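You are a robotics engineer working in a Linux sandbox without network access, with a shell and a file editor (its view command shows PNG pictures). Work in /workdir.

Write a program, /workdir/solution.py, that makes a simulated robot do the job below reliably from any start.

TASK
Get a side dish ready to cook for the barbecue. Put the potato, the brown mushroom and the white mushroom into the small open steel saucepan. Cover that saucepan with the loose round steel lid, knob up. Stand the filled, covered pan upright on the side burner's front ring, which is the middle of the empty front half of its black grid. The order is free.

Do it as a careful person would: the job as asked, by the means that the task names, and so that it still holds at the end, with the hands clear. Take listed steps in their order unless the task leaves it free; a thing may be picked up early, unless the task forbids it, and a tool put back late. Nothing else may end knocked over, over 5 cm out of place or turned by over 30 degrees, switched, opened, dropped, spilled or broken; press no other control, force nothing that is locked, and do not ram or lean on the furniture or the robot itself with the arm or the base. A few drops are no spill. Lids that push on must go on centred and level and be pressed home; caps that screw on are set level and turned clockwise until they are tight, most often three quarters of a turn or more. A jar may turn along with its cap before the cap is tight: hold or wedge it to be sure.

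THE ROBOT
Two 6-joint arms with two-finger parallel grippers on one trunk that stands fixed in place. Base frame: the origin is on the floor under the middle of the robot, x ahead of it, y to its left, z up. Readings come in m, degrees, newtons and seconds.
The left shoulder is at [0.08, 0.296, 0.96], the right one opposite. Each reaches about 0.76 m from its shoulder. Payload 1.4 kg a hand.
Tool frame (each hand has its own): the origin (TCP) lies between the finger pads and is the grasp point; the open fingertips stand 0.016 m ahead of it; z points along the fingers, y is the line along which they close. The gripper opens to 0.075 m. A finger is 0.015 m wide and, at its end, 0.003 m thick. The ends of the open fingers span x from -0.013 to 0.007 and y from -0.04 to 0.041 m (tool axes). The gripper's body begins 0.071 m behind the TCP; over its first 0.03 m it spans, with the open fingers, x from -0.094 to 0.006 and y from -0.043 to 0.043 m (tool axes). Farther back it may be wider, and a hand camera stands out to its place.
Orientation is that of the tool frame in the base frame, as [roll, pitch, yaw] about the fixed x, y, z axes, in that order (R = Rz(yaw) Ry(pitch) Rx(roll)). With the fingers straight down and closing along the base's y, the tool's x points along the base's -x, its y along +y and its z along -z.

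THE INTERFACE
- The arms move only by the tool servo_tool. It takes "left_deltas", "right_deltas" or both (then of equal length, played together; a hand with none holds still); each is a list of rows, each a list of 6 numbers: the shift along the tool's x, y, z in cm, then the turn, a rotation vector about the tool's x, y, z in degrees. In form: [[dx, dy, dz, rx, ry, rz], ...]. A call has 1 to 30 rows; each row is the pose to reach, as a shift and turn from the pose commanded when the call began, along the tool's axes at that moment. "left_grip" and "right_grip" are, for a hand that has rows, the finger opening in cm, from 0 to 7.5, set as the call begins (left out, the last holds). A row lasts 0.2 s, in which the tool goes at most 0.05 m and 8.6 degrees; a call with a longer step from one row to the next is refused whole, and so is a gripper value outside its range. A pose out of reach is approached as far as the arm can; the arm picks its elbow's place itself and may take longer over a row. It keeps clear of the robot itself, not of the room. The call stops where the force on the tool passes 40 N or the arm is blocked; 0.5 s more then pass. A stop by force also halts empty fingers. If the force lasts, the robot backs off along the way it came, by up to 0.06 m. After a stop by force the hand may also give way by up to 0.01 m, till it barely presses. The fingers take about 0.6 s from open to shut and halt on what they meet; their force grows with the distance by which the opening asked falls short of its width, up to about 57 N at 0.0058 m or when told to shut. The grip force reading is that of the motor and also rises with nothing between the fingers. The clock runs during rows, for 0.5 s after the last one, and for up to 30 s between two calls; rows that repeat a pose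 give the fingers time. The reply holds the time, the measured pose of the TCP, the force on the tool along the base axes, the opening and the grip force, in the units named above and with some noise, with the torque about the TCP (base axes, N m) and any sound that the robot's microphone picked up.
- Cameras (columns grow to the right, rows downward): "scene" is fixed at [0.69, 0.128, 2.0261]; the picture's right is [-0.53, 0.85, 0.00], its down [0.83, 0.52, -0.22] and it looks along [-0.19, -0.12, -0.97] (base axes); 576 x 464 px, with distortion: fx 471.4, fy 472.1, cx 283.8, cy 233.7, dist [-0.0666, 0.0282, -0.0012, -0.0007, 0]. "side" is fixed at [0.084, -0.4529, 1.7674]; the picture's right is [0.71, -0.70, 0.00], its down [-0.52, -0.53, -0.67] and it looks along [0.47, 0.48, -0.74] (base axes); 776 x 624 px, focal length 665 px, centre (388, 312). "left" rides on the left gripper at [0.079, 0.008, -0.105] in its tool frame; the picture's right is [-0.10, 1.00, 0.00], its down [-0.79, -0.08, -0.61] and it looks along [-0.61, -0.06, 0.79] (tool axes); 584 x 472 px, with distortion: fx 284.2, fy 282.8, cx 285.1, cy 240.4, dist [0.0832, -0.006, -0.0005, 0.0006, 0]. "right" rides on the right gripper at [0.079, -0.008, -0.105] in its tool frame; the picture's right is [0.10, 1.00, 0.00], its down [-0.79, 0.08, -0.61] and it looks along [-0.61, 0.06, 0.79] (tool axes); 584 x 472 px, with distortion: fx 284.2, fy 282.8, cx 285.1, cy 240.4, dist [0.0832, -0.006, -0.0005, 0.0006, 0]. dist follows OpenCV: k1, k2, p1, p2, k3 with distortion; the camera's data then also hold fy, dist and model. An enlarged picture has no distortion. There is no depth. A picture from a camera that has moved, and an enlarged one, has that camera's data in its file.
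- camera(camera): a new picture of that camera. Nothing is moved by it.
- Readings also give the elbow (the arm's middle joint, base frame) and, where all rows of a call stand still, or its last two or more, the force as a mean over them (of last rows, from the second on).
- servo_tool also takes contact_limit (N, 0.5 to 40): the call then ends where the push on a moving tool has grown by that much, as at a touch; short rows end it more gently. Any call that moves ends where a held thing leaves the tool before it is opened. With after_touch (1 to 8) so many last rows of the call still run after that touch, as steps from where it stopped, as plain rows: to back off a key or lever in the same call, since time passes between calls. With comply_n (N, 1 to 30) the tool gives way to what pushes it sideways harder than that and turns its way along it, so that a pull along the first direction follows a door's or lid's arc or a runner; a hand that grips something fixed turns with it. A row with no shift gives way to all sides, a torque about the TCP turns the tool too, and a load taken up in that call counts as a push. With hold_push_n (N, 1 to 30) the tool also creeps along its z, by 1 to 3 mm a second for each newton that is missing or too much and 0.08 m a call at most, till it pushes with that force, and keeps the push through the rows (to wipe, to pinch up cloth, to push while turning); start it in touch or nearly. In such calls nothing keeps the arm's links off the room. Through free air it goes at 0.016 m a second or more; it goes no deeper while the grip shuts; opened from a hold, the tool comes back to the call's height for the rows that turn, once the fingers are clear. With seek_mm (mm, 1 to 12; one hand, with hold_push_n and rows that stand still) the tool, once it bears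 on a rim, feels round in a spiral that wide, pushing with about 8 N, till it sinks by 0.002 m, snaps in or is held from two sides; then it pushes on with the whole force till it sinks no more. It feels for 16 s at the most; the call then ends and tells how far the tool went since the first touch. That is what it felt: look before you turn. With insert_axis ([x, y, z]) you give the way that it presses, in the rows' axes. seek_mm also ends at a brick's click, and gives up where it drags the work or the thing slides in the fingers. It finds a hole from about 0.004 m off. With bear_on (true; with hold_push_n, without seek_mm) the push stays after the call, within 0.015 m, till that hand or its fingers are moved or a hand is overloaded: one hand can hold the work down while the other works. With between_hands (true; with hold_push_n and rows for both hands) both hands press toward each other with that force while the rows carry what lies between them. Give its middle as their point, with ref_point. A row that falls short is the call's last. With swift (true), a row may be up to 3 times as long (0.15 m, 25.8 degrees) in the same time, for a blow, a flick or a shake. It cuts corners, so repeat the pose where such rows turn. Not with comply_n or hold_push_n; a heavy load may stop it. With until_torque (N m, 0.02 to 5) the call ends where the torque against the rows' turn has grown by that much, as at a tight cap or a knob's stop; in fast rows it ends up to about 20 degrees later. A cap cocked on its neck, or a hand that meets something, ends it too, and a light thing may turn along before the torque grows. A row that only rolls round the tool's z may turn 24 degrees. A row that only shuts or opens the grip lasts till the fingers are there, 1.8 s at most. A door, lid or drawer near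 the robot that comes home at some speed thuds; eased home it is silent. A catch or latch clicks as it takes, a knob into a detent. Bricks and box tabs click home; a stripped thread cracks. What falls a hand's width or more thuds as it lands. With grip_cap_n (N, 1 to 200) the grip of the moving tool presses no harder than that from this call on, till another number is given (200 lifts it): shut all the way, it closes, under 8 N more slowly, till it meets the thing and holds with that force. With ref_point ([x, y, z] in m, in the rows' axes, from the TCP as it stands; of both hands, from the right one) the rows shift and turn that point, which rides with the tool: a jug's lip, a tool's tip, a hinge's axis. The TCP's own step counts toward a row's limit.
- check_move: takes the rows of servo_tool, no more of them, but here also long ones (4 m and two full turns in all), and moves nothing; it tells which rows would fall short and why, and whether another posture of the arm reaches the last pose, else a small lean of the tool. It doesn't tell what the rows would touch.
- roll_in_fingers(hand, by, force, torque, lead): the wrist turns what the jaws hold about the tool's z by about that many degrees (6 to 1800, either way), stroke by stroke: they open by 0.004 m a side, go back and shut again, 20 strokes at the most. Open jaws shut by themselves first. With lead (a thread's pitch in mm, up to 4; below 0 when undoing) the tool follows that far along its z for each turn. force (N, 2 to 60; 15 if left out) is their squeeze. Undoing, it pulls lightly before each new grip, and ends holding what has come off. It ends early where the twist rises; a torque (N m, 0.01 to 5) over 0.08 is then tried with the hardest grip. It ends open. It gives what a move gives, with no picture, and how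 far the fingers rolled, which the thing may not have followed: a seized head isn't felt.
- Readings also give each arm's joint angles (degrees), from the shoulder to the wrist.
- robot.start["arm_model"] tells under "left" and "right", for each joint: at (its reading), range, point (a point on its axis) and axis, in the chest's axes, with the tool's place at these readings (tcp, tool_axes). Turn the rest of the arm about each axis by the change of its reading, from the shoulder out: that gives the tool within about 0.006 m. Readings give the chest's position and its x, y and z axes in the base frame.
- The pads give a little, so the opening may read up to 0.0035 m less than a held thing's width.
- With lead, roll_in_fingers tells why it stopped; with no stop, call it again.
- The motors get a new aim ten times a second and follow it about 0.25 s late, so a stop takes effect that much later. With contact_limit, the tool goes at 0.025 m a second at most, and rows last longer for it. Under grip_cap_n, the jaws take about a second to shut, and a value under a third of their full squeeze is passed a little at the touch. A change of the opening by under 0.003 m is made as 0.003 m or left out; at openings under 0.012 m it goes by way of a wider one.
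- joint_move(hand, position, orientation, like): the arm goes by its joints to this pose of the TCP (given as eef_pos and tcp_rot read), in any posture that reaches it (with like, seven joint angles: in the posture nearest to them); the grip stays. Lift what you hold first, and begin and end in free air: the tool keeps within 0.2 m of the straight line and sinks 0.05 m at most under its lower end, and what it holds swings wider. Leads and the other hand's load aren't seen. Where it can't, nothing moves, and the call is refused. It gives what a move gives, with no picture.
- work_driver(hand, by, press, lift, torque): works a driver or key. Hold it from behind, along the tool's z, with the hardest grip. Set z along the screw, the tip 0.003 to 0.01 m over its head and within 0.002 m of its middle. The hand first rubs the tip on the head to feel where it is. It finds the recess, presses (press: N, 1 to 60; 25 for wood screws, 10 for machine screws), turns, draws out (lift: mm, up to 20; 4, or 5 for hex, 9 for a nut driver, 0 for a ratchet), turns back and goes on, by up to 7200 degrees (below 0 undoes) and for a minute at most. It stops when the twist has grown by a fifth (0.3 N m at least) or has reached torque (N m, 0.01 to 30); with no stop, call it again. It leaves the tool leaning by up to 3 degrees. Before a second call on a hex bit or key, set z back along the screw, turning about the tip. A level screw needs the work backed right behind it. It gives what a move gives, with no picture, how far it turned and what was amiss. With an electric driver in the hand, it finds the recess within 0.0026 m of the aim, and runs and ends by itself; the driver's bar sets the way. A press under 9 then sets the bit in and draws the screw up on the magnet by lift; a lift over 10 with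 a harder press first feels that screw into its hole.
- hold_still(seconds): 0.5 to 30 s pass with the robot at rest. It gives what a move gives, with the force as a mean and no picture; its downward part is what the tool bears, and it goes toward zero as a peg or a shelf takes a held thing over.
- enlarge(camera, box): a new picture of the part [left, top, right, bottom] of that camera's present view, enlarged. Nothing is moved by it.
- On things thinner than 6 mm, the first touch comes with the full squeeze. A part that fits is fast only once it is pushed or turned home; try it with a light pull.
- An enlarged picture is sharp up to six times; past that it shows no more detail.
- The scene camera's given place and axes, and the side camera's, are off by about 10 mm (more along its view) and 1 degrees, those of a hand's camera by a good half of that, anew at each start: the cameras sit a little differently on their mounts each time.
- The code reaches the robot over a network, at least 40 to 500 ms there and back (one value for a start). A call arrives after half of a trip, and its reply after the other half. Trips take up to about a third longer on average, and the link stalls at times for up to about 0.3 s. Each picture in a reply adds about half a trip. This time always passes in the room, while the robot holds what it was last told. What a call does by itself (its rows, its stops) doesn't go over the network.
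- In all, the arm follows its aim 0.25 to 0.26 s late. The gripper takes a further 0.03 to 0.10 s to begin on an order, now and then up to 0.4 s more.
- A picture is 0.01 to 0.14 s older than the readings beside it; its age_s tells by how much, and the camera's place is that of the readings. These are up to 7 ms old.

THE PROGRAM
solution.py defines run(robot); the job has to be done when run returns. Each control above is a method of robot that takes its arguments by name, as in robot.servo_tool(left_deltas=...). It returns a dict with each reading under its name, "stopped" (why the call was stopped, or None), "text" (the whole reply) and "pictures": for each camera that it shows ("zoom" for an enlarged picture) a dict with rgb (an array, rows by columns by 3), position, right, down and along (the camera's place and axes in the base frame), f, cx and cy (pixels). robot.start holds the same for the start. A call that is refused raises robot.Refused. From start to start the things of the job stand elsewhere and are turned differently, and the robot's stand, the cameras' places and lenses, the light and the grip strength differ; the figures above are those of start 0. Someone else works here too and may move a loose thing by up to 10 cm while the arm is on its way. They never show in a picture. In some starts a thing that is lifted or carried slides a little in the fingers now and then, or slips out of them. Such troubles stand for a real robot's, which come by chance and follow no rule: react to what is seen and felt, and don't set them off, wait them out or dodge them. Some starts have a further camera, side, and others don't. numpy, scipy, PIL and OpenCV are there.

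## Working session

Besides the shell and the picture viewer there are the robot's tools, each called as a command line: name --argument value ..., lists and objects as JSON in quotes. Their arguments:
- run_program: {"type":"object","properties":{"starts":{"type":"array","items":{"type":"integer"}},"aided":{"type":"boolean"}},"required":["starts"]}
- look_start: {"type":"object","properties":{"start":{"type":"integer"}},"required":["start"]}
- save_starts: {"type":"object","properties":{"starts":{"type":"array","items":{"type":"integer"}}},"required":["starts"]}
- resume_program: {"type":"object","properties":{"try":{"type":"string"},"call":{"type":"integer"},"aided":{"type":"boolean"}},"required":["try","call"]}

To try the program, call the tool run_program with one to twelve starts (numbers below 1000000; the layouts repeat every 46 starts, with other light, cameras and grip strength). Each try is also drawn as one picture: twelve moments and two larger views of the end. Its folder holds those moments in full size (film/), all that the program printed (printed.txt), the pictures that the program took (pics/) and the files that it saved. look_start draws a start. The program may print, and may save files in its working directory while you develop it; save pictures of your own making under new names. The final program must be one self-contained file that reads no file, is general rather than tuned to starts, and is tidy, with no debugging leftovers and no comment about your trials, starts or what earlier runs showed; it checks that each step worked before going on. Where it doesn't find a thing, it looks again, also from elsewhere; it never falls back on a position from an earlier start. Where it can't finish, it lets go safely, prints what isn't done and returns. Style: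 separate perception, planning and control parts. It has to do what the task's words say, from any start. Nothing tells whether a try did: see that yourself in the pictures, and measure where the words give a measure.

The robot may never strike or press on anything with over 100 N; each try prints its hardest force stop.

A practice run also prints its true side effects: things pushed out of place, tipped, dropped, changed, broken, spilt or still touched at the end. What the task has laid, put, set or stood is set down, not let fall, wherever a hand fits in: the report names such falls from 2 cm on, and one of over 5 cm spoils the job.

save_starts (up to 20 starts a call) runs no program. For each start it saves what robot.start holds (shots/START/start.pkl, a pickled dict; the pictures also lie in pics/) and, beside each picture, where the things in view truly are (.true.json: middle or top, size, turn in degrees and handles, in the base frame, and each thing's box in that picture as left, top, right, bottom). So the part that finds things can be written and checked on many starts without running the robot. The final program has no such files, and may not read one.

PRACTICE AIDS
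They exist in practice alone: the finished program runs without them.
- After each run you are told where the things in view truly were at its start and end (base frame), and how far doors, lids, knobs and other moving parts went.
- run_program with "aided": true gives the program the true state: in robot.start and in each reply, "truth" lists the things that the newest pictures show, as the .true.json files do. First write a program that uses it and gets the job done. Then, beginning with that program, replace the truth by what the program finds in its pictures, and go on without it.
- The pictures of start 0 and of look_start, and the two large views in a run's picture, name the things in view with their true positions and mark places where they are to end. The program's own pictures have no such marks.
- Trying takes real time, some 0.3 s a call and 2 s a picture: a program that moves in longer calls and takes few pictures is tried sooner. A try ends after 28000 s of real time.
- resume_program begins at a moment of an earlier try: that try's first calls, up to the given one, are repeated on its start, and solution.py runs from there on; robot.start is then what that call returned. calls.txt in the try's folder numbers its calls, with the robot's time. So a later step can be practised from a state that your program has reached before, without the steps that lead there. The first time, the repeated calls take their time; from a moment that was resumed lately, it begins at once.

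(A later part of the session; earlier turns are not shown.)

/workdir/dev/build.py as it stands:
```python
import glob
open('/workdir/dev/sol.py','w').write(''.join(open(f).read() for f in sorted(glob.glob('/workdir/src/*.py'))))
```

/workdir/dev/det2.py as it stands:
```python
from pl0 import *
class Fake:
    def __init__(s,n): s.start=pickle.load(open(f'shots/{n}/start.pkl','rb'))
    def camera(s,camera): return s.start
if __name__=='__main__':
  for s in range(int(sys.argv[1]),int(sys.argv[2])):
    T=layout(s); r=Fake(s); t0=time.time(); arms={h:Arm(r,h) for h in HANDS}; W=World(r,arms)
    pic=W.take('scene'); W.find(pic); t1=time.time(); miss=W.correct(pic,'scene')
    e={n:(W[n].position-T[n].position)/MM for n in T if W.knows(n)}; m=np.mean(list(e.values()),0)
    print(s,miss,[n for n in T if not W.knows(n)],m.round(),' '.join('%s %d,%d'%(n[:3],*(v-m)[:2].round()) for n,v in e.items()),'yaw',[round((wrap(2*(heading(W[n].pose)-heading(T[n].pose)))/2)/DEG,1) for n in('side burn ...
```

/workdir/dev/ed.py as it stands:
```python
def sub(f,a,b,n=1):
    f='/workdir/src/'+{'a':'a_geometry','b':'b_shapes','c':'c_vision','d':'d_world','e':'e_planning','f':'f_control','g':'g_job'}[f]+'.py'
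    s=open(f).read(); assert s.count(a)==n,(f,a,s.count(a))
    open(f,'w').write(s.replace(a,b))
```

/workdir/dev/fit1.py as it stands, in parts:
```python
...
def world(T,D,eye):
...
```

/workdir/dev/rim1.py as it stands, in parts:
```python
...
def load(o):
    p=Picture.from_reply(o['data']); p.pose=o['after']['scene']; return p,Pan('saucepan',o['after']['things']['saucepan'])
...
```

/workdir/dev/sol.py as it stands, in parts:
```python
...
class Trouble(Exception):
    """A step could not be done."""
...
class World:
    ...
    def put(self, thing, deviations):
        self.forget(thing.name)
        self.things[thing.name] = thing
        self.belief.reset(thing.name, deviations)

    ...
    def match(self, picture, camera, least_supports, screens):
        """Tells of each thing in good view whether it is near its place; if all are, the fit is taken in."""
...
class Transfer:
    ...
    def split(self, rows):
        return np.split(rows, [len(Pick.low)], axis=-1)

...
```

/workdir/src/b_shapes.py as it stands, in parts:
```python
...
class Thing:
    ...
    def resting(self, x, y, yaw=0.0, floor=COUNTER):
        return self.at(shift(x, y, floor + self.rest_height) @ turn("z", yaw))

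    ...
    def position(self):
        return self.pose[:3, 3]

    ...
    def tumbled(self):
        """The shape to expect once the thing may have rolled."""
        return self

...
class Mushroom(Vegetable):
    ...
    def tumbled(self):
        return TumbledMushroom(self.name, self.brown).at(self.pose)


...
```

View /tmp/m.png

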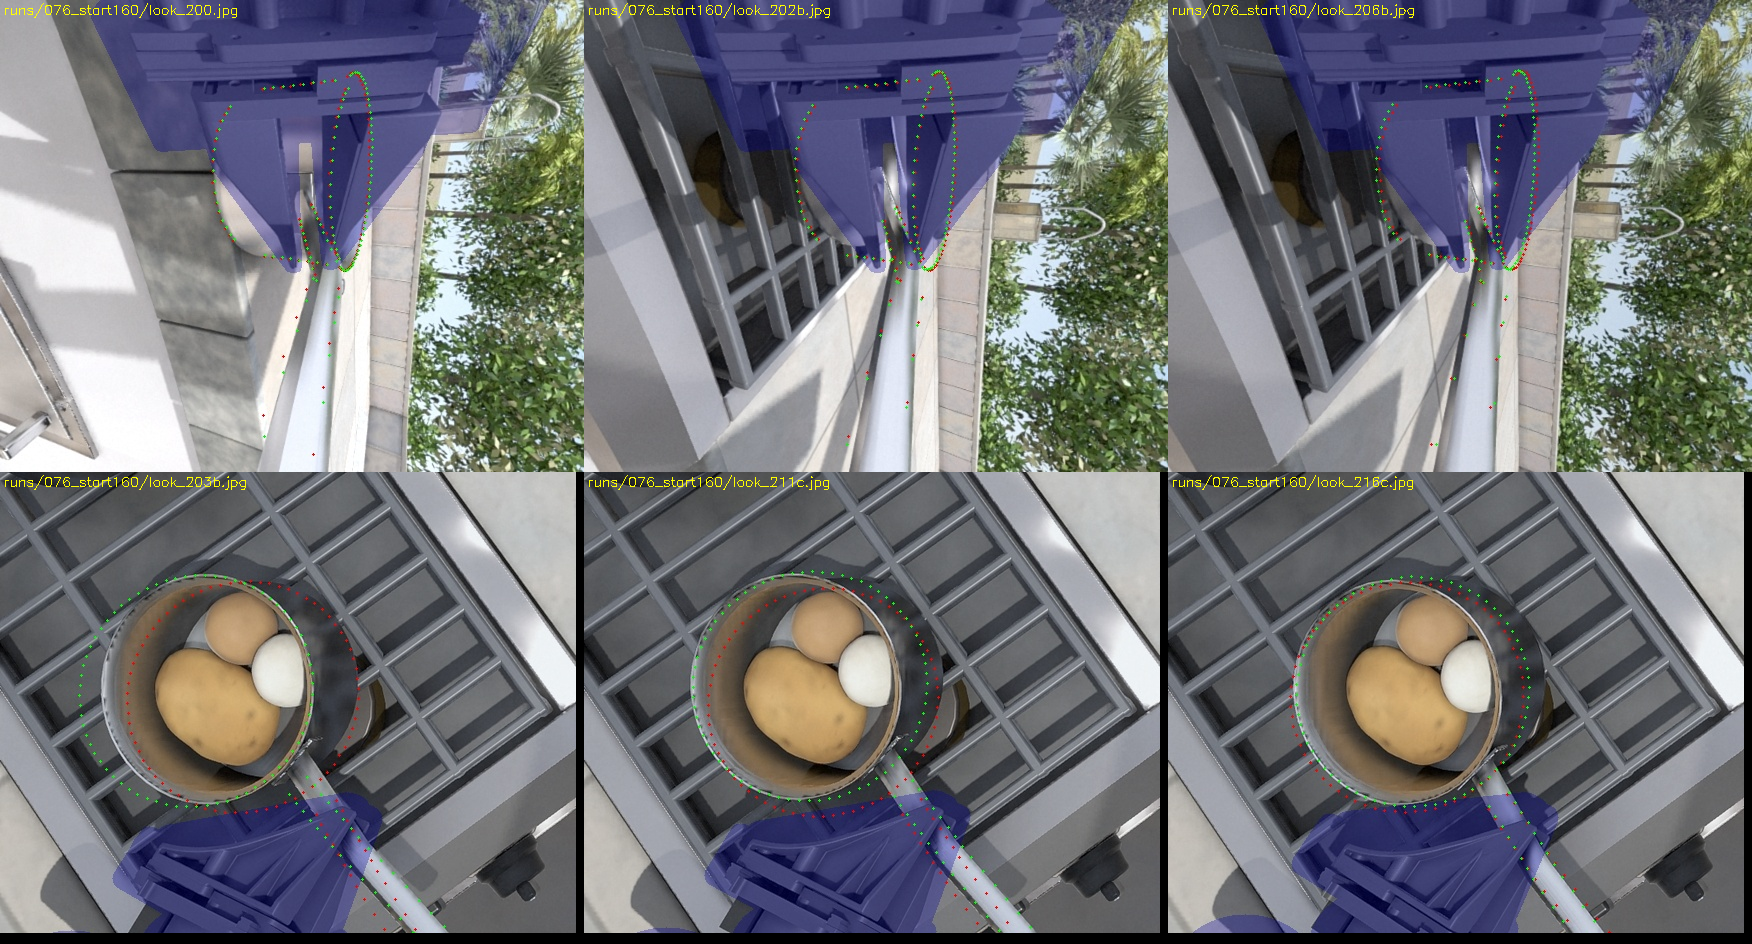

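```bash
cd /workdir && python3 - <<'E'
import json,glob
f=sorted(glob.glob('shots/0/pics/*scene*.true.json')+glob.glob('shots/0/*.true.json'))
print(f)
T=json.load(open(f[0]))
for t in (T if isinstance(T,list) else T.get('things',T)):
    if 'ring' in t['name'] or 'saucepan' in t['name']: print(t)
E
```

```text
['shots/0/pics/000_scene.true.json']
{'name': 'small saucepan', 'centre': [0.441, -0.084, 0.986], 'size': [0.33, 0.144, 0.132], 'yaw': -167.0, 'tilt': 0, 'foot_top_z': [0.92, 1.052], 'handles': [[0.34, -0.108, 1.034]], 'box': [215, 123, 291, 269]}
{'name': 'small saucepan lid', 'centre': [0.663, -0.38, 0.939], 'size': [0.148, 0.148, 0.039], 'yaw': -9.0, 'tilt': 0, 'foot_top_z': [0.92, 0.959], 'handles': [[0.663, -0.38, 0.954]], 'box': [82, 188, 143, 247]}
{'name': 'front ring', 'top': [0.528, 0.297, 0.948], 'size': [0.2, 0.2], 'yaw': -77.0}
{'name': 'rear ring knob', 'centre': [0.355, 0.219, 0.766], 'handles': [[0.342, 0.216, 0.766]], 'moves': 'turns', 'axis': [-0.97, -0.22, 0.0], 'pivot': [0.378, 0.224, 0.766], 'now': 0.0, 'shut_open': [0.0, 180.0]}
{'name': 'front ring knob', 'centre': [0.327, 0.34, 0.761], 'handles': [[0.314, 0.337, 0.761]], 'moves': 'turns', 'axis': [-0.97, -0.22, 0.0], 'pivot': [0.35, 0.345, 0.761], 'now': 0.0, 'shut_open': [0.0, 180.0]}
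```

```bash
cd /workdir && cat src/b_shapes.py
```

```text
# ----------------------------------------------------------------------------------------------
# Shapes: the outline that a camera sees, and the distance that a hand must keep
# ----------------------------------------------------------------------------------------------

COUNTER = 0.92
ANY_EDGE, BROWN_INSIDE, DARK_INSIDE, BRIGHT_INSIDE, SHADOW_OUTSIDE, BRIGHT_LINE = range(6)


def edge(points, tangents, outward, eye, cue):
    """Outline rows: a point, its outward normal across the line of sight, and the kind of edge."""
    normals = unit(np.cross(tangents, points - eye))
    normals *= np.where(np.sum(normals * outward, axis=-1) < 0, -1, 1)[:, None]
    return np.column_stack([points, normals, np.full(len(points), cue)])


def spokes(count, start=0.0, end=2 * np.pi):
    angles = start + (np.arange(count) + 0.5) / count * (end - start)
    return np.column_stack([np.cos(angles), np.sin(angles), np.zeros(count)])


def ring_points(radius, height, count):
    return radius * spokes(count) + height * UP


def line_points(corners, spacing):
    """Evenly spaced points along a broken line."""
    corners = np.asarray(corners, float)
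    along = np.concatenate([[0], np.cumsum(norm(np.diff(corners, axis=0)))])
    stops = np.linspace(0, along[-1], int(np.ceil(along[-1] / spacing)) + 1)
    return np.column_stack([np.interp(stops, along, corners[:, k]) for k in range(3)])


def ring_edge(radius, height, eye, count, cue=ANY_EDGE, facing=0.0, half_arc=np.pi):
    """A level circle about the z axis, or an arc of it that is centred `facing` from the eye's side."""
    middle = np.arctan2(eye[1], eye[0]) + facing
    rays = spokes(count, middle - half_arc, middle + half_arc)
    return edge(radius * rays + height * UP, np.cross(UP, rays), rays, eye, cue)


def line_edge(start, end, outward, eye, count, cue=ANY_EDGE):
    start, end = np.asarray(start, float), np.asarray(end, float)
    points = start + (np.arange(count)[:, None] + 0.5) / count * (end - start)
    return edge(points, end - start, outward, eye, cue)


def tube_edge(start, end, half_width, half_height, eye, count):
    """Both flanks of a tube with an oval section."""
    rows = line_edge(start, end, UP, eye, count)
    scale = np.array([half_height, half_width, half_height])
    flank = np.zeros_like(rows)
    flank[:, :3] = scale * unit(scale * rows[:, 3:6])
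    return np.vstack([rows + flank, rows * [1, 1, 1, -1, -1, -1, 1] - flank])


def convex_edge(surface, eye, count, cue):
    """The silhouette of a convex body that is given by dense surface points."""
    sight = unit(surface.mean(axis=0) - eye)
    across = unit(np.cross(sight, [0.3, 0.5, 0.1] + UP))
    rays = spokes(count)[:, :2] @ np.array([across, np.cross(sight, across)])
    flat = (surface - eye) / ((surface - eye) @ sight)[:, None]
    return edge(surface[np.argmax(flat @ rays.T, axis=0)], np.cross(sight, rays), rays, eye, cue)


def sphere_points(count):
    height = 1 - (2 * np.arange(count) + 1) / count
    angle = np.arange(count) * np.pi * (3 - np.sqrt(5))
    radius = np.sqrt(1 - height ** 2)
    return np.column_stack([radius * np.cos(angle), radius * np.sin(angle), height])


def box_distance(*excess):
    """Distance to a box or a cylinder, from how far a point lies beyond each pair of its faces."""
    outside = np.sqrt(sum(np.maximum(e, 0) ** 2 for e in excess))
    return outside + np.minimum(functools.reduce(np.maximum, excess), 0)


def segment_distance(points, start, end):
    along = np.clip((points - start) @ (end - start) / np.sum((end - start) ** 2), 0, 1)
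    return norm(points - start - along[..., None] * (end - start))


class Thing:
    """A rigid thing. Subclasses give, in its own frame, local_outline, local_distance and a hull."""
    rest_height = outline_height = 0.0
    stays_level, magnified, soft_width = False, False, None
    weight_point = np.zeros(3)
    headings = (0.0,)
    unrest, creep, roughness = spread(4, 1, 1, 3), spread(1, 1, 1.5, 1.5), 1.0 * MM

    def __init__(self, name, pose=None):
        self.name, self.pose = name, pose

    def at(self, pose):
        other = copy.copy(self)
        other.pose = pose
        return other

    def resting(self, x, y, yaw=0.0, floor=COUNTER):
        return self.at(shift(x, y, floor + self.rest_height) @ turn("z", yaw))

    @property
    def position(self):
        return self.pose[:3, 3]

    @property
    def spot(self):
        """The point at which to look."""
        return self.position

    @property
    def extent(self):
        return norm(self.hull).max()

    def to_local(self, points):
        return (points - self.position) @ self.pose[:3, :3]

    def distance(self, points):
        return self.local_distance(self.to_local(points))

    def tumbled(self):
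        """The shape to expect once the thing may have rolled."""
        return self

    def shows_in(self, picture):
        """Whether a picture has the thing's colour at its place."""
        return True

    def overlaps(self, other):
        return norm((self.position - other.position)[:2]) < 0.8 * (self.footprint + other.footprint)


class Vegetable(Thing):
    """A rounded body about its middle; a squareness over 2 makes it boxier than an ellipsoid."""
    unrest, creep = spread(8, 4, 10, 12), Thing.creep * [1, 0.25, 1, 1, 1, 1]

    def __init__(self, name, brown):
        super().__init__(name)
        self.brown = brown
        self.surface = self.surface_points(2500)
        self.hull = np.vstack([self.surface_points(70), ring_points(0.008, -self.rest_height, 4)])
        self.width, self.footprint = 2 * self.radii[1], self.radii[1]

    def shows_in(self, picture):
        brightness, brownness = picture.tint(carry(self.pose, self.hull / 2))
        return brownness > 0.25 if self.brown else abs(brownness) < 0.25 and brightness > -0.15

    def overlaps(self, other):
        inside = isinstance(other, Pan) and norm((self.position - other.position)[:2]) < Pan.BORE - 0.018
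        return super().overlaps(other) and not inside

    def grip_points(self, along):
        return (2 * along[:, None] - 1) * [self.radii[0] - self.radii[1], 0, 0]

    def grip_cost(self, tools):
        """Fingers that close on a slant make a round body roll in them."""
        return (tools[:, 2, 1] / 0.45) ** 2 + (tools[:, 0, 3] / 0.025) ** 2

    def gauge(self, scaled):
        length, girth = np.abs(scaled[..., 0]), norm(scaled[..., 1:])
        return (length ** self.squareness + girth ** self.squareness) ** (1 / self.squareness) + 1e-9

    def surface_points(self, count):
        rays = sphere_points(count)
        return rays / self.gauge(rays)[:, None] * self.radii

    def local_outline(self, eye):
        return convex_edge(self.surface, eye, 48, BROWN_INSIDE if self.brown else ANY_EDGE)

    def local_distance(self, points):
        scaled = points / self.radii
        gauge, girth = self.gauge(scaled), norm(scaled[..., 1:]) + 1e-9
        lengthwise = (np.abs(scaled[..., 0]) / gauge) ** (self.squareness - 1) / self.radii[0]
        crosswise = (girth / gauge) ** (self.squareness - 1) * norm(scaled[..., 1:] / self.radii[1:]) / girth
        return (gauge - 1) / (np.hypot(lengthwise, crosswise) + 1e-9)


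class Potato(Vegetable):
    radii, squareness, rest_height = np.array([45, 31.5, 26.5]) * MM, 2.6, 26.5 * MM
    weight, squeeze = 1.6, 20.0
    headings = np.arange(0, 180, 15) * DEG


class Mushroom(Vegetable):
    """The cap; the short stem under it only raises it."""
    radii, squareness, rest_height = np.array([24.7, 24.7, 18]) * MM, 2.0, 26 * MM
    weight, soft_width = 0.3, 2 * radii[1]

    def tumbled(self):
        return TumbledMushroom(self.name, self.brown).at(self.pose)


class TumbledMushroom(Mushroom):
    """A mushroom that lies in any way is roughly a ball."""
    radii, rest_height, roughness = np.full(3, 22.5 * MM), 22.5 * MM, 2.2 * MM


class Lid(Thing):
    """The lid: its origin is under its middle, level with the low lip on which it stands."""
    RIM, LIP, DOME, KNOB, KNOB_HEIGHT, KNOB_THICKNESS = np.array([74, 3.5, 17, 14.2, 34.5, 9]) * MM
    hull = np.vstack([ring_points(RIM, 0, 36), ring_points(RIM / 2, 0, 8), [[0, 0, 0], [0, 0, 0.039]]])
    knob_surface = np.vstack([ring_points(r * MM, h * MM, 40) for r, h in ((14.2, 31), (14.2, 37), (12, 39), (7, 25))])
    dome_surface = np.vstack([ring_points(r * MM, (17 - 10.5 * (r / 74) ** 2) * MM, 120) for r in range(74, 0, -9)])
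    width, footprint, stays_level, squeeze, weight = 2 * KNOB, RIM, True, 200.0, 1.8

    def grip_points(self, along):
        return np.tile(self.KNOB_HEIGHT * UP, (len(along), 1))

    def grip_cost(self, tools):
        return (tools[:, 2, 1] / 0.25) ** 2

    def overlaps(self, other):
        return super().overlaps(other) and self.position[2] < other.position[2] + Pan.HEIGHT / 2

    def local_outline(self, eye):
        knob = convex_edge(self.knob_surface, eye, 20, ANY_EDGE)
        knob = knob[knob[:, 2] > 0.028]
        near = ring_edge(self.RIM, self.LIP, eye, 28, SHADOW_OUTSIDE, half_arc=1.3)
        far = convex_edge(self.dome_surface, eye, 64, ANY_EDGE)
        far = far[(far[:, :2] @ unit(eye[:2]) < 0.02) | (far[:, 2] > 2.2 * self.LIP)]
        return np.vstack([near, far, knob])

    def local_distance(self, points):
        """The dome counts as flattened, so that the fingers may come close to it and hold the knob deep."""
        radius, height = norm(points[..., :2]), points[..., 2]
        top = np.minimum(self.DOME - (self.DOME - 2 * self.LIP) * np.minimum(radius / self.RIM, 1) ** 2, 13 * MM)
        knob = box_distance(radius - self.KNOB, np.abs(height - self.KNOB_HEIGHT) - self.KNOB_THICKNESS / 2)
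        return np.minimum(box_distance(radius - self.RIM, np.maximum(height - top, -height)), knob)


class Pan(Thing):
    """The saucepan: its origin is under the middle of its base and its handle runs along x.

    Once the lid is on it, the two count as one thing.
    """
    RIM, GLEAM, WALL, BORE, HEIGHT, FLOOR = np.array([72, 73.3, 69, 67, 86, 3]) * MM
    HANDLE = np.array([[69, 0, 68], [146, 0, 108], [258, 0, 128]]) * MM
    HANDLE_WIDTH, HANDLE_THICKNESS = 17 * MM, 8 * MM
    hull = np.vstack([ring_points(WALL, 0, 20), ring_points(RIM, HEIGHT, 20), line_points(HANDLE, 0.02)])
    width, stays_level, squeeze = HANDLE_WIDTH, True, 200.0
    FILLED_WEIGHT, weight_point = 7.8, np.array([11, 0, 45]) * MM
    unrest, creep = spread(4, 0.4, 0.1, 3), Thing.creep * [1, 1, 1, 1, 2, 1]
    headings, outline_height, footprint = np.arange(0, 360, 4.5) * DEG, HEIGHT, RIM
    lid = None

    @property
    def weight(self):
        return self.FILLED_WEIGHT + (self.lid.weight if self.lid else 0)

    def grip_points(self, along):
        return resampled(self.HANDLE, 0.5 + 0.4 * along)

    def grip_cost(self, tools):
        """The handle should lie deep in the fingers, which close from above and below it; else the pan swivels."""
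        lengthwise = unit(self.HANDLE[1] - self.HANDLE[0])
        askew = np.sum(np.square(tools[:, :3, 1] @ np.array([lengthwise, [0, 1, 0]]).T / [0.1, 0.05]), axis=1)
        shallow = np.maximum(5 * MM - tools[:, 1, 3] * np.sign(tools[:, 1, 2]), 0)
        return askew + (shallow / (4 * MM)) ** 2 + ((tools[:, 0, 3] - 0.105) / 0.03) ** 2

    def top_outline(self, eye):
        if self.lid is None and self.magnified:
            return ring_edge(self.GLEAM, self.HEIGHT, eye, 72, BRIGHT_LINE)
        if self.lid is None and eye[2] < self.HEIGHT + 0.05 * norm(eye[:2]):
            return ring_edge(self.WALL, self.HEIGHT, eye, 24, half_arc=1.1)
        if self.lid is None:
            return np.vstack([ring_edge(self.BORE, self.HEIGHT - MM, eye, 20, half_arc=1.0),
                              ring_edge(self.RIM, self.HEIGHT - MM, eye, 44, facing=np.pi, half_arc=np.pi - 1.0)])
        rows = self.lid.local_outline(self.lid.to_local(eye))
        return np.column_stack([carry(self.lid.pose, rows[:, :3]), rows[:, 3:6] @ self.lid.pose[:3, :3].T, rows[:, 6]])

    def local_outline(self, eye):
        root, bend, end = self.HANDLE
        section = 0.45 * self.HANDLE_WIDTH, 0.5 * self.HANDLE_THICKNESS
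        rows = [self.top_outline(eye), tube_edge(0.8 * root + 0.2 * bend, bend, *section, eye, 8),
                tube_edge(bend, end, *section, eye, 10), line_edge(end - [0, 0.007, 0], end + [0, 0.007, 0], end, eye, 4)]
        if norm(eye[:2]) > 0.6 * abs(eye[2]) + self.RIM:
            flank = np.arccos(self.WALL / norm(eye[:2]))
            rows.append(ring_edge(self.WALL - 3 * MM, 1.5 * MM, eye, 16, SHADOW_OUTSIDE, half_arc=0.7 * flank))
            for ray in spokes(2, -2 * flank, 2 * flank) @ turn("z", np.arctan2(eye[1], eye[0]))[:3, :3].T:
                rows.append(line_edge(self.WALL * ray + 0.012 * UP, self.WALL * ray + 0.075 * UP, ray, eye, 8))
        return np.vstack(rows)

    def overlaps(self, other):
        return other.overlaps(self)

    def holds(self, thing):
        return norm(self.to_local(thing.position)[:2]) < self.BORE

    def is_closed_by(self, lid):
        offset = lid.position - self.position - self.HEIGHT * UP
        return norm(offset[:2]) < 6.5 * MM and abs(offset[2]) < 15 * MM

    def local_distance(self, points):
        parts = [self.body_distance(norm(points[..., :2]), points[..., 2])]
        parts += [segment_distance(points, *self.HANDLE[k:k + 2]) - self.HANDLE_WIDTH / 2 for k in (0, 1)]
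        return np.minimum.reduce(parts + ([self.lid.distance(points)] if self.lid else []))

    def body_distance(self, radius, height):
        return box_distance(radius - self.RIM, height - self.HEIGHT)


class HollowPan(Pan):
    """The pan for a hand that goes into it; its wall counts as so thick that no part of the hand passes through."""

    def body_distance(self, radius, height):
        wall = box_distance(np.maximum(self.BORE - radius, radius - self.RIM - 0.014), height - self.HEIGHT)
        return np.minimum(wall, box_distance(radius - self.WALL, height - self.FLOOR))


class Burner(Thing):
    """The side burner in its counter: the origin is the middle of the grid's top and x runs to its back."""
    rest_height = 28 * MM
    CROSS_BARS = np.linspace(-0.28, 0.28, 13)
    LONG_BARS = np.array([-0.15, -0.075, 0.075, 0.15])
    BAR = 8 * MM
    FRONT_RING = np.array([-0.172, -0.008, 0.0])
    COUNTER_EDGE = -0.31
    extent = np.inf
    headings = np.arange(-60, 90, 2.5) * DEG

    @property
    def ring(self):
        return carry(self.pose, self.FRONT_RING[None])[0]

    spot = ring

    def from_edges(self, points):
        """How far points lie inside the free counter."""
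        x, y, _ = np.moveaxis(self.to_local(points), -1, 0)
        return np.minimum(x - self.COUNTER_EDGE, -0.195 - y)

    def floor_under(self, point):
        x, y, _ = self.to_local(point)
        return COUNTER + self.rest_height * (abs(x) < 0.286 and abs(y) < 0.156)

    def is_work_area(self, point):
        """Whether a point is over the free counter or the front half of the grid."""
        x, y, _ = self.to_local(point)
        return x > self.COUNTER_EDGE - 0.015 and (y < -0.2 or x < 0 and y < 0.3)

    def local_outline(self, eye):
        """Both flanks of the bars of the grid's front half."""
        bars = [([x, -0.15, 0], [x, 0.15, 0], [1, 0, 0], 8) for x in self.CROSS_BARS[:7]]
        bars += [([self.CROSS_BARS[0], y, 0], [0, y, 0], [0, 1, 0], 6) for y in self.LONG_BARS]
        return np.vstack([line_edge(start + flank, end + flank, flank, eye, count, BRIGHT_INSIDE)
                          for start, end, across, count in bars
                          for flank in np.outer([-self.BAR / 2, self.BAR / 2], across)])

    def local_distance(self, points):
        """To the grid, its steel frame, the counter, the control panel, the rear half and the grill."""
        x, y, z = np.moveaxis(points, -1, 0)
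        return np.minimum.reduce([box_distance(-0.286 - x, np.abs(y) - 0.156, z),
                                  box_distance(-0.32 - x, np.abs(y) - 0.195, z + 0.02),
                                  box_distance(self.COUNTER_EDGE - x, z + self.rest_height),
                                  box_distance(-0.42 - x, np.abs(y) - 0.2, z + 0.085),
                                  box_distance(0.04 - x, -0.1 - y, z - 0.17),
                                  np.maximum(0.53 * (x + 0.35) - 0.85 * (y - 0.32), -0.5 - x)])


def clearance(points, obstacles, radii=0.0):
    """The smallest gap between each set of balls and the obstacles, as far as it is under 4 cm."""
    gaps = np.full(points.shape[:-1], 0.04) + radii
    for thing in obstacles:
        near = norm(points - thing.position) < thing.extent + gaps
        gaps[near] = np.minimum(gaps[near], thing.distance(points[near]))
    return (gaps - radii).min(axis=-1)


def make_things():
    things = [Burner("side burner"), Pan("saucepan"), Lid("lid"), Potato("potato", brown=True),
              Mushroom("brown mushroom", brown=True), Mushroom("white mushroom", brown=False)]
    return {thing.name: thing for thing in things}


class Gripper:
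    """The hand in its tool frame. A finger's y is counted outward from its inner face."""
    WIDE = 0.075
    FRONT_RIDGE = np.array([[6.5, 3, 16], [6.5, 7.9, -11], [6.5, 23.5, -48], [6.5, 23.5, -62]]) * MM
    BACK_RIDGE = np.array([[-2.5, 0, 16], [-18, 0.4, 0], [-37, 1.8, -20], [-55, 3.7, -35], [-73, 0, -45],
                           [-92, 0, -50], [-92, 0, -66]]) * MM
    CAMERA = np.array([86, 0, -114]) * MM

    @classmethod
    @functools.lru_cache()
    def finger_points(cls, opening):
        """Points along the edges of both fingers."""
        thickness = np.interp(-cls.BACK_RIDGE[:, 2], -cls.FRONT_RIDGE[:, 2], cls.FRONT_RIDGE[:, 1])
        outer_back = cls.BACK_RIDGE * [1, 0, 1] + thickness[:, None] * [0, 1, 0]
        pad = np.array([[6.5, 0, 16], [6.5, 0, 2], [6.5, 0, -12], [6.5, 0, -30], [-3, 0, 16], [-3, 0, 4],
                        [-3, 0, -8], [-11, 0, 7], [-17, 0, -2], [-15, 0, -16], [-28, 0, -12]]) * MM
        finger = np.vstack([line_points(cls.FRONT_RIDGE, 9 * MM), line_points(outer_back[:6], 16 * MM), pad])
        finger[:, 1] += opening / 2
        return np.vstack([finger, finger * [1, -1, 1]])

    @classmethod
    @functools.lru_cache()
    def body_balls(cls):
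        """Centres and radii of balls that outline the gripper's body, its camera and the wrist."""
        frame = np.array([[0, -39, -64], [0, 39, -64], [-86, 39, -64], [-86, -39, -64], [0, -39, -64]]) * MM
        parts = [(line_points(frame, 18 * MM), 9 * MM), (line_points(frame[:2] - 0.02 * UP, 20 * MM), 9 * MM),
                 (line_points([[0, 0, -0.116], cls.CAMERA], 15 * MM), 12 * MM), (cls.CAMERA[None], 22 * MM),
                 (line_points([[-0.044, 0, -0.11], [-0.044, 0, -0.19]], 30 * MM), 33 * MM)]
        return np.vstack([p for p, _ in parts]), np.concatenate([np.full(len(p), r) for p, r in parts])

    @classmethod
    def finger_outline(cls, opening, eye):
        rows = []
        for side in (-1, 1):
            front, back = ((ridge + [0, opening / 2, 0]) * [1, side, 1] for ridge in (cls.FRONT_RIDGE, cls.BACK_RIDGE))
            rows += [line_edge(front[k], front[k + 1], [0, side, 0], eye, 10, DARK_INSIDE) for k in (0, 1)]
            rows += [line_edge(back[k], back[k + 1], [0, -side, 0], eye, 5, DARK_INSIDE) for k in (0, 1, 2)]
            rows.append(line_edge(front[0], front[0] - [0, side * 2 * MM, 0], UP, eye, 3, DARK_INSIDE))
        return np.vstack(rows)

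    @classmethod
    def convex_parts(cls, opening):
        finger = np.vstack([cls.FRONT_RIDGE, cls.BACK_RIDGE, cls.FRONT_RIDGE * [1, 0, 1],
                            [[-0.092, 0.0235, -0.05], [-0.092, 0.0235, -0.066]]]) + [0, opening / 2, 0]
        body = np.array([[x, y, z] for x in (6, -92) for y in (-45, 45) for z in (-56, -85)]) * MM
        return [finger, finger * [1, -1, 1], body]


def arm_balls(hand, joints):
    """Centres (..., n, 3) and radii of balls that outline the upper arm, the forearm, the wrist and the elbow."""
    frames = link_frames(hand, joints)
    parts = [carry(frames[1], np.linspace(0.4, 0.8, 3)[:, None] * UP * UPPER_ARM),
             carry(frames[2], np.linspace(0, 1, 6)[:, None] * UP * FOREARM[2] + [FOREARM[0], 0, 0]),
             carry(frames[4], np.array([[-0.055, 0, 0], [0, 0, 0]])),
             carry(frames[2], np.array([[0], [0.15], [0.35]]) * FOREARM)]
    return np.concatenate(parts, axis=-2), np.r_[np.full(11, 45), 57, 54, 49] * MM
```

```bash
cd /workdir && cat > dev/pinches.py <<'E'
import sys,pickle,glob,re
for d in sys.argv[1:]:
    try: L=pickle.load(open(d+'/log.pkl','rb'))
    except Exception: continue
    lines=open(d+'/dbg.txt').read().split('\n')
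    cur=None
    for ln in lines:
        m=re.match(r'(\d+) PLAN (\w) ([BW]) ',ln)
        if m: cur=(int(m[1]),{'l':'left','r':'right'}[m[2]],m[3])
        m=re.match(r'(\d+) (LETGO [BW].*|Trouble.*)',ln)
        if m and cur:
            a,h,n=cur; b=int(m[1]); cur=None
            seq=[]; fing=[i for i in range(a+2,b+1) if L[i][0]=='servo_tool' and h+'_grip' in L[i][1]]
            if not fing: continue
            tries=['%.1f/%.1f'%(L[i][2][h+'_gripper_width']*1e3,L[i][2][h+'_grip_force']) for i in fing[2::3]]
            after=[L[i][2][h+'_grip_force'] for i in range(fing[-1]+1,b+1) if h+'_grip_force' in L[i][2]]
            print(d[5:].replace('start',''),n,' '.join(tries),'| then',' '.join('%.1f'%f for f in after[:1]+after[1::4]),m[2] if 'Trouble' in m[2] else '')
E
python3 dev/pinches.py runs/074_* runs/076_*
```

```text
074_100 B 48.3/0.1 47.1/1.1 46.7/2.0 | then 1.9 2.9 2.3 2.4 
074_100 W 48.6/0.3 47.9/1.1 47.1/2.4 | then 1.7 2.0 2.1 2.2 
074_138 B 48.2/1.2 47.5/2.0 | then 2.5 2.3 2.0 2.1 
074_138 W 48.8/0.8 47.9/1.8 | then 1.7 1.9 1.4 1.7 
074_141 B 48.3/1.4 47.8/2.3 | then 2.5 2.2 2.1 
074_141 W 48.8/0.0 47.9/0.9 47.4/2.5 | then 2.4 2.2 1.2 1.9 1.3 0.4 
074_142 B 48.2/1.7 47.7/2.4 | then 2.1 1.7 1.9 1.8 
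074_142 W 48.6/0.0 47.8/0.9 47.0/1.7 | then 1.6 1.5 1.8 
074_143 W 48.3/1.6 | then 1.2 1.8 2.0 1.7 
074_143 B 48.3/0.0 47.5/0.4 46.6/1.7 | then 2.0 1.8 1.9 1.4 1.9 
074_144 B 48.1/1.0 47.4/1.3 46.8/2.3 | then 2.0 2.8 2.3 2.1 
074_144 W 48.1/0.4 47.3/1.4 46.7/1.7 | then 1.7 2.2 2.5 1.8 
074_145 B 48.3/1.0 47.7/2.2 | then 2.3 2.2 2.5 
074_145 W 49.0/0.1 48.0/0.0 47.0/0.1 45.8/0.0 44.8/0.1 43.8/0.0 42.9/0.0 41.9/0.1 40.6/0.1 39.7/0.0 38.7/0.0 37.8/0.1 36.8/0.0 35.8/0.1 34.9/0.1 33.9/0.1 | then 0.1 0.0 Trouble: the fingers did not close on the white mushroom.
074_145 W 49.0/0.8 48.0/0.8 47.4/2.1 | then 1.7 1.6 1.3 1.8 
074_147 B 48.6/0.5 47.8/1.9 | then 1.5 1.9 1.1 1.1 1.2 
074_147 W 48.6/0.0 47.6/0.1 46.5/0.2 45.5/0.6 44.7/0.7 43.9/1.4 | then 2.2 1.3 1.6 0.9 1.3 1.2 
074_148 B 48.2/0.8 47.6/1.6 | then 2.1 2.4 2.1 2.0 2.6 
074_148 W 48.7/0.2 47.9/1.6 47.3/2.2 | then 2.3 1.9 2.0 
074_6 W 48.1/0.8 47.6/2.5 | then 2.4 1.5 1.8 
074_6 B 48.1/0.7 47.3/1.2 | then 1.5 1.9 2.1 2.0 
074_61 B 48.1/1.0 47.5/2.5 | then 2.0 2.0 1.6 2.1 
074_61 W 48.1/0.3 47.4/0.9 46.6/1.7 | then 2.2 1.6 1.3 1.7 1.5 
074_74 B 48.3/0.8 47.6/2.0 | then 1.8 1.6 2.0 1.7 2.4 
074_74 W 48.6/0.8 47.9/1.7 | then 2.3 1.2 1.1 1.7 
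076_145 W 48.0/0.3 47.4/1.4 | then 1.8 1.5 1.3 1.8 0.8 1.8 
076_145 B 48.0/0.5 47.0/0.0 46.1/0.1 45.1/1.1 44.5/1.6 | then 1.5 1.9 1.3 0.2 Trouble: the brown mushroom has slipped out.
076_147 B 48.1/1.2 47.6/2.4 | then 2.2 2.0 2.0 1.6 2.1 
076_147 W 48.9/1.2 48.1/2.1 | then 2.1 1.5 1.7 1.6 
076_149 B 48.6/0.0 47.7/0.3 47.1/1.4 46.4/2.5 | then 2.0 2.3 1.9 2.1 
076_149 W 48.2/1.8 47.5/2.1 | then 2.4 2.5 1.9 1.9 1.7 1.8 
076_151 B 48.6/0.2 47.7/0.7 47.1/1.5 | then 1.5 1.8 1.5 1.3 1.7 
076_151 W 48.3/0.8 47.7/2.4 | then 1.6 2.1 2.5 1.9 
076_152 W 48.9/0.6 48.2/1.9 | then 1.7 2.3 1.9 2.0 
076_152 B 48.3/0.5 47.6/1.0 47.0/2.1 | then 2.5 1.6 2.1 
076_154 W 48.3/1.4 | then 1.6 1.7 2.0 1.5 
076_154 B 48.5/0.9 47.9/1.9 | then 2.2 1.7 2.3 
076_155 B 48.3/2.0 | then 1.3 1.4 1.4 1.4 0.6 
076_155 W 48.3/1.0 47.9/2.3 | then 1.3 2.0 1.8 
076_156 B 48.3/1.0 47.4/2.1 | then 1.3 2.1 1.9 1.9 
076_156 W 48.6/0.2 47.9/1.8 | then 1.5 1.7 1.4 1.4 
076_158 B 48.3/1.0 47.7/2.0 | then 2.4 1.4 1.6 2.3 
076_158 W 48.6/0.5 48.0/1.7 | then 2.3 1.8 2.1 
076_160 B 48.3/1.5 | then 1.8 2.0 2.1 
076_160 W 48.6/0.9 47.8/1.8 | then 1.4 2.1 2.2 2.2 1.5 
076_161 W 48.0/1.2 47.6/1.8 | then 1.2 1.7 1.6 1.7 
076_161 B 48.4/1.0 47.6/0.7 47.2/2.4 | then 2.0 2.3 2.0 1.3 2.0 
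076_163 B 48.2/0.8 47.7/1.9 | then 2.0 2.4 2.4 
076_163 W 48.8/0.4 48.2/2.1 | then 1.4 1.8 1.5 1.5 
```

```bash
cd /workdir && ls runs/076_start145 | grep -v look_; ls dev; grep -il "dent" runs/*/*.txt | head
```

```text
calls.txt
dbg.txt
film
film.png
log.pkl
pics
printed.txt
solution.py
states.pkl
__pycache__
bias.py
build.py
cal10.pkl
calls.py
carries.py
chain.py
det0.py
det1.py
det10.py
det11.py
det2.py
det3.py
det4.py
det5.py
det6.py
det7.py
det8.py
det9.py
ed.py
err1.py
err2.py
fing0.py
fing1.py
fit0.py
fit1.py
g1.py
g2.py
g3.py
gap.py
gaps.py
grips.py
griptrace.py
gx.py
judge.py
jumps.py
kin0.py
lib.py
lidfit.py
lids.py
lidtrace.py
meas1.py
meas2.py
montage.py
moves.py
near.py
neg.py
ortho.py
panfit.py
pantrace.py
path.py
pinches.py
pl0.py
pl1.py
pl2.py
pl3.py
pl4.py
pl5.py
pl6.py
pl7.py
radial.py
reach1.py
reach2.py
replay.py
rim1.py
rim2.py
rimset.py
slides.py
sol.py
sol_v056.py
sol_v073.py
sol_v074.py
stiff.py
stub.py
supports.py
sweep.py
t_lid.py
t_lift.py
t_margin.py
t_replay.py
t_split.py
t_x.py
table.py
trace.py
track.py
util.py
wrap.py
runs/037_start1/printed.txt
runs/038_start1/printed.txt
runs/040_start1/printed.txt
runs/041_start1/printed.txt
runs/043_start1/printed.txt
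runs/044_start1/printed.txt
runs/045_start1/printed.txt
runs/046_start0/printed.txt
runs/047_start1/printed.txt
```

```bash
cd /workdir && for r in 037_start1 040_start1 043_start1 045_start1 047_start1 048_start1; do echo == $r; grep -i dent runs/$r/printed.txt | head -6 | cut -c1-220; done; grep -h -i -o ".\{100\}dent.\{100\}" runs/04*/printed.txt | head -3; python3 - <<'E'
import pickle
L=pickle.load(open('runs/076_start145/log.pkl','rb'))
for i,(n,k,o) in enumerate(L):
    if n=='servo_tool' and any('grip' in a and 'cap' not in a for a in k) and 120<i<175:
        h='left' if 'left_deltas' in k else 'right'
        ms=[t for t in o.get('truth',[]) if t['name']=='mushroom']
        print(i,round(k[h+'_grip']*10,1),o[h+'_gripper_width'],o[h+'_grip_force'],[(t['centre'],t['tilt']) for t in ms])
E
```

```text
== 037_start1
a trials 7 DENT w0 48.74545454545455 force pct [1.5 1.7 2.8 3.4 4.  5.  5.3] max seen 5.4
== 040_start1
DENT at (53, 46, 200) 12 [(45.7, 5.7), (45.4, 6.7), (45.7, 5.5)] (46.3, 0.1) contact 46.3 was 48.2
== 043_start1
dent cap4x12 round 2 48.2>47.0 [(3.9, 44.3, 5.8), (1.0, 44.3, 5.9)]
dent pos12 round 6 47.0>40.2 [(3.4, 43.9, 3.9), (1.1, 43.9, 4.2)]
dent pos12 round 19 40.2>36.0 [(1.3, 38.3, 0.2), (1.0, 38.3, 0.1)]
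dent cap4x12 round 19 36.0>33.7 [(4.0, 31.9, 4.4), (1.1, 31.9, 4.0)]
dent cap2x12 round 24 33.7>32.2 [(3.9, 31.7, 1.5), (1.1, 31.7, 1.0)]
dent cap2x12 round 37 32.2>31.0 [(3.8, 30.2, 1.5), (1.1, 30.2, 2.0)]
== 045_start1
dent at 10 48.2>44.2 [[(49.3, 0.1), (46.1, 4.3), (46.1, 4.1)], [(49.1, 0.5), (46.8, 0.0), (46.8, 0.0)]]
dent at 128 44.2>39.8 [[(45.4, 0.0), (42.7, 2.0), (42.7, 1.5)], [(45.7, 0.0), (42.8, 1.1), (42.8, 0.6)]]
== 047_start1
dent at 1 48.2>38.7 [[(52.0, 0.0), (49.1, 0.3), (45.9, 5.4)], [(53.8, 0.0), (50.9, 0.0), (48.2, 1.0), (46.3, 0.2), (43.2, 0.4), (40.7, 0.3), (38.0, 1.6)]]
dent at 5 38.7>35.9 [[(42.5, 0.0), (39.4, 0.0), (37.1, 4.1)], [(42.1, 0.0), (39.1, 0.4), (37.3, 0.1), (34.7, 2.6)]]
dent at 9 35.9>32.3 [[(40.5, 0.2), (37.4, 0.2), (34.9, 2.1)], [(38.9, 0.0), (35.8, 0.2), (33.8, 0.1), (31.3, 2.2)]]
dent at 19 32.3>30.6 [[(35.6, 0.0), (32.6, 0.1), (30.4, 4.8)], [(35.5, 0.0), (32.6, 0.0), (29.5, 2.5)]]
dent at 21 30.6>26.3 [[(35.1, 0.0), (32.0, 0.0), (29.2, 0.9), (23.4, 33.9)], [(34.0, 0.0), (31.0, 0.0), (28.1, 0.0), (25.4, 1.9)]]
== 048_start1
121 47.7 0.047 0.0 [([0.438, 0.077, 0.94], 45), ([0.505, -0.065, 0.944], 54)]
122 53.5 0.0531 0.1 [([0.438, 0.077, 0.94], 45), ([0.505, -0.065, 0.944], 54)]
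123 49.0 0.049 0.1 [([0.438, 0.077, 0.94], 45), ([0.505, -0.065, 0.944], 54)]
124 46.8 0.0461 0.1 [([0.437, 0.077, 0.94], 45), ([0.505, -0.065, 0.944], 54)]
125 52.6 0.0531 0.1 [([0.437, 0.077, 0.94], 45), ([0.505, -0.065, 0.944], 54)]
126 48.1 0.048 0.0 [([0.437, 0.077, 0.94], 45), ([0.505, -0.065, 0.944], 54)]
127 45.8 0.0451 1.1 [([0.437, 0.078, 0.94], 45), ([0.505, -0.065, 0.944], 54)]
130 51.6 0.0512 0.1 [([0.437, 0.078, 0.94], 45), ([0.505, -0.065, 0.944], 54)]
131 47.1 0.047 0.1 [([0.437, 0.078, 0.94], 45), ([0.505, -0.065, 0.944], 54)]
132 44.8 0.0445 1.6 [([0.437, 0.077, 0.94], 45), ([0.505, -0.065, 0.944], 54)]
151 71.4 0.071 0.0 [([0.455, -0.04, 0.954], 105), ([0.505, -0.065, 0.944], 54)]
157 39.0 0.0394 0.0 [([0.455, -0.04, 0.954], 105), ([0.505, -0.065, 0.944], 54)]
171 0.0 0.0157 58.5 [([0.455, -0.04, 0.954], 105), ([0.505, -0.065, 0.944], 54)]
```

```bash
cd /workdir && PYTHONPATH=dev python3 - <<'E'
from ed import sub
sub('g','''            raise Trouble(f"the fingers did not close on the {name}")
        grip = inverse''','''            raise Trouble(f"the fingers did not close on the {name}")
        if thing.soft_width and arm.opening < 0.93 * thing.width and not self.alarmed:
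            self.alarmed = True
            world.put(thing.tumbled().resting(*thing.position[:2]), thing.unrest)
            raise Trouble(f"the {name} has rolled between the fingers")
        grip = inverse''')
E
python3 dev/build.py; OMP_NUM_THREADS=1 timeout 500 python3 dev/pl4.py 7 22 2>&1 | tail -20
```

```text
7 P r0.48 2(1) drop 5 aside 18 | b L3 R6 drop 5 top 69 | w L7 R14 drop 13 top 75 | L r0.612 0(0) [-9. 53. -0.] | S 0(0) y-165 48
22 P r0.55 3(1) drop 7 aside -18 | b L9 R9 drop 15 top 74 | w L12 R70 drop 21 top 76 | L r0.726 37(36) [ 16.  65. -37.] | slide 0.1 [ 24.  72. -90.   0.] | S 1(0) y-164 53
```

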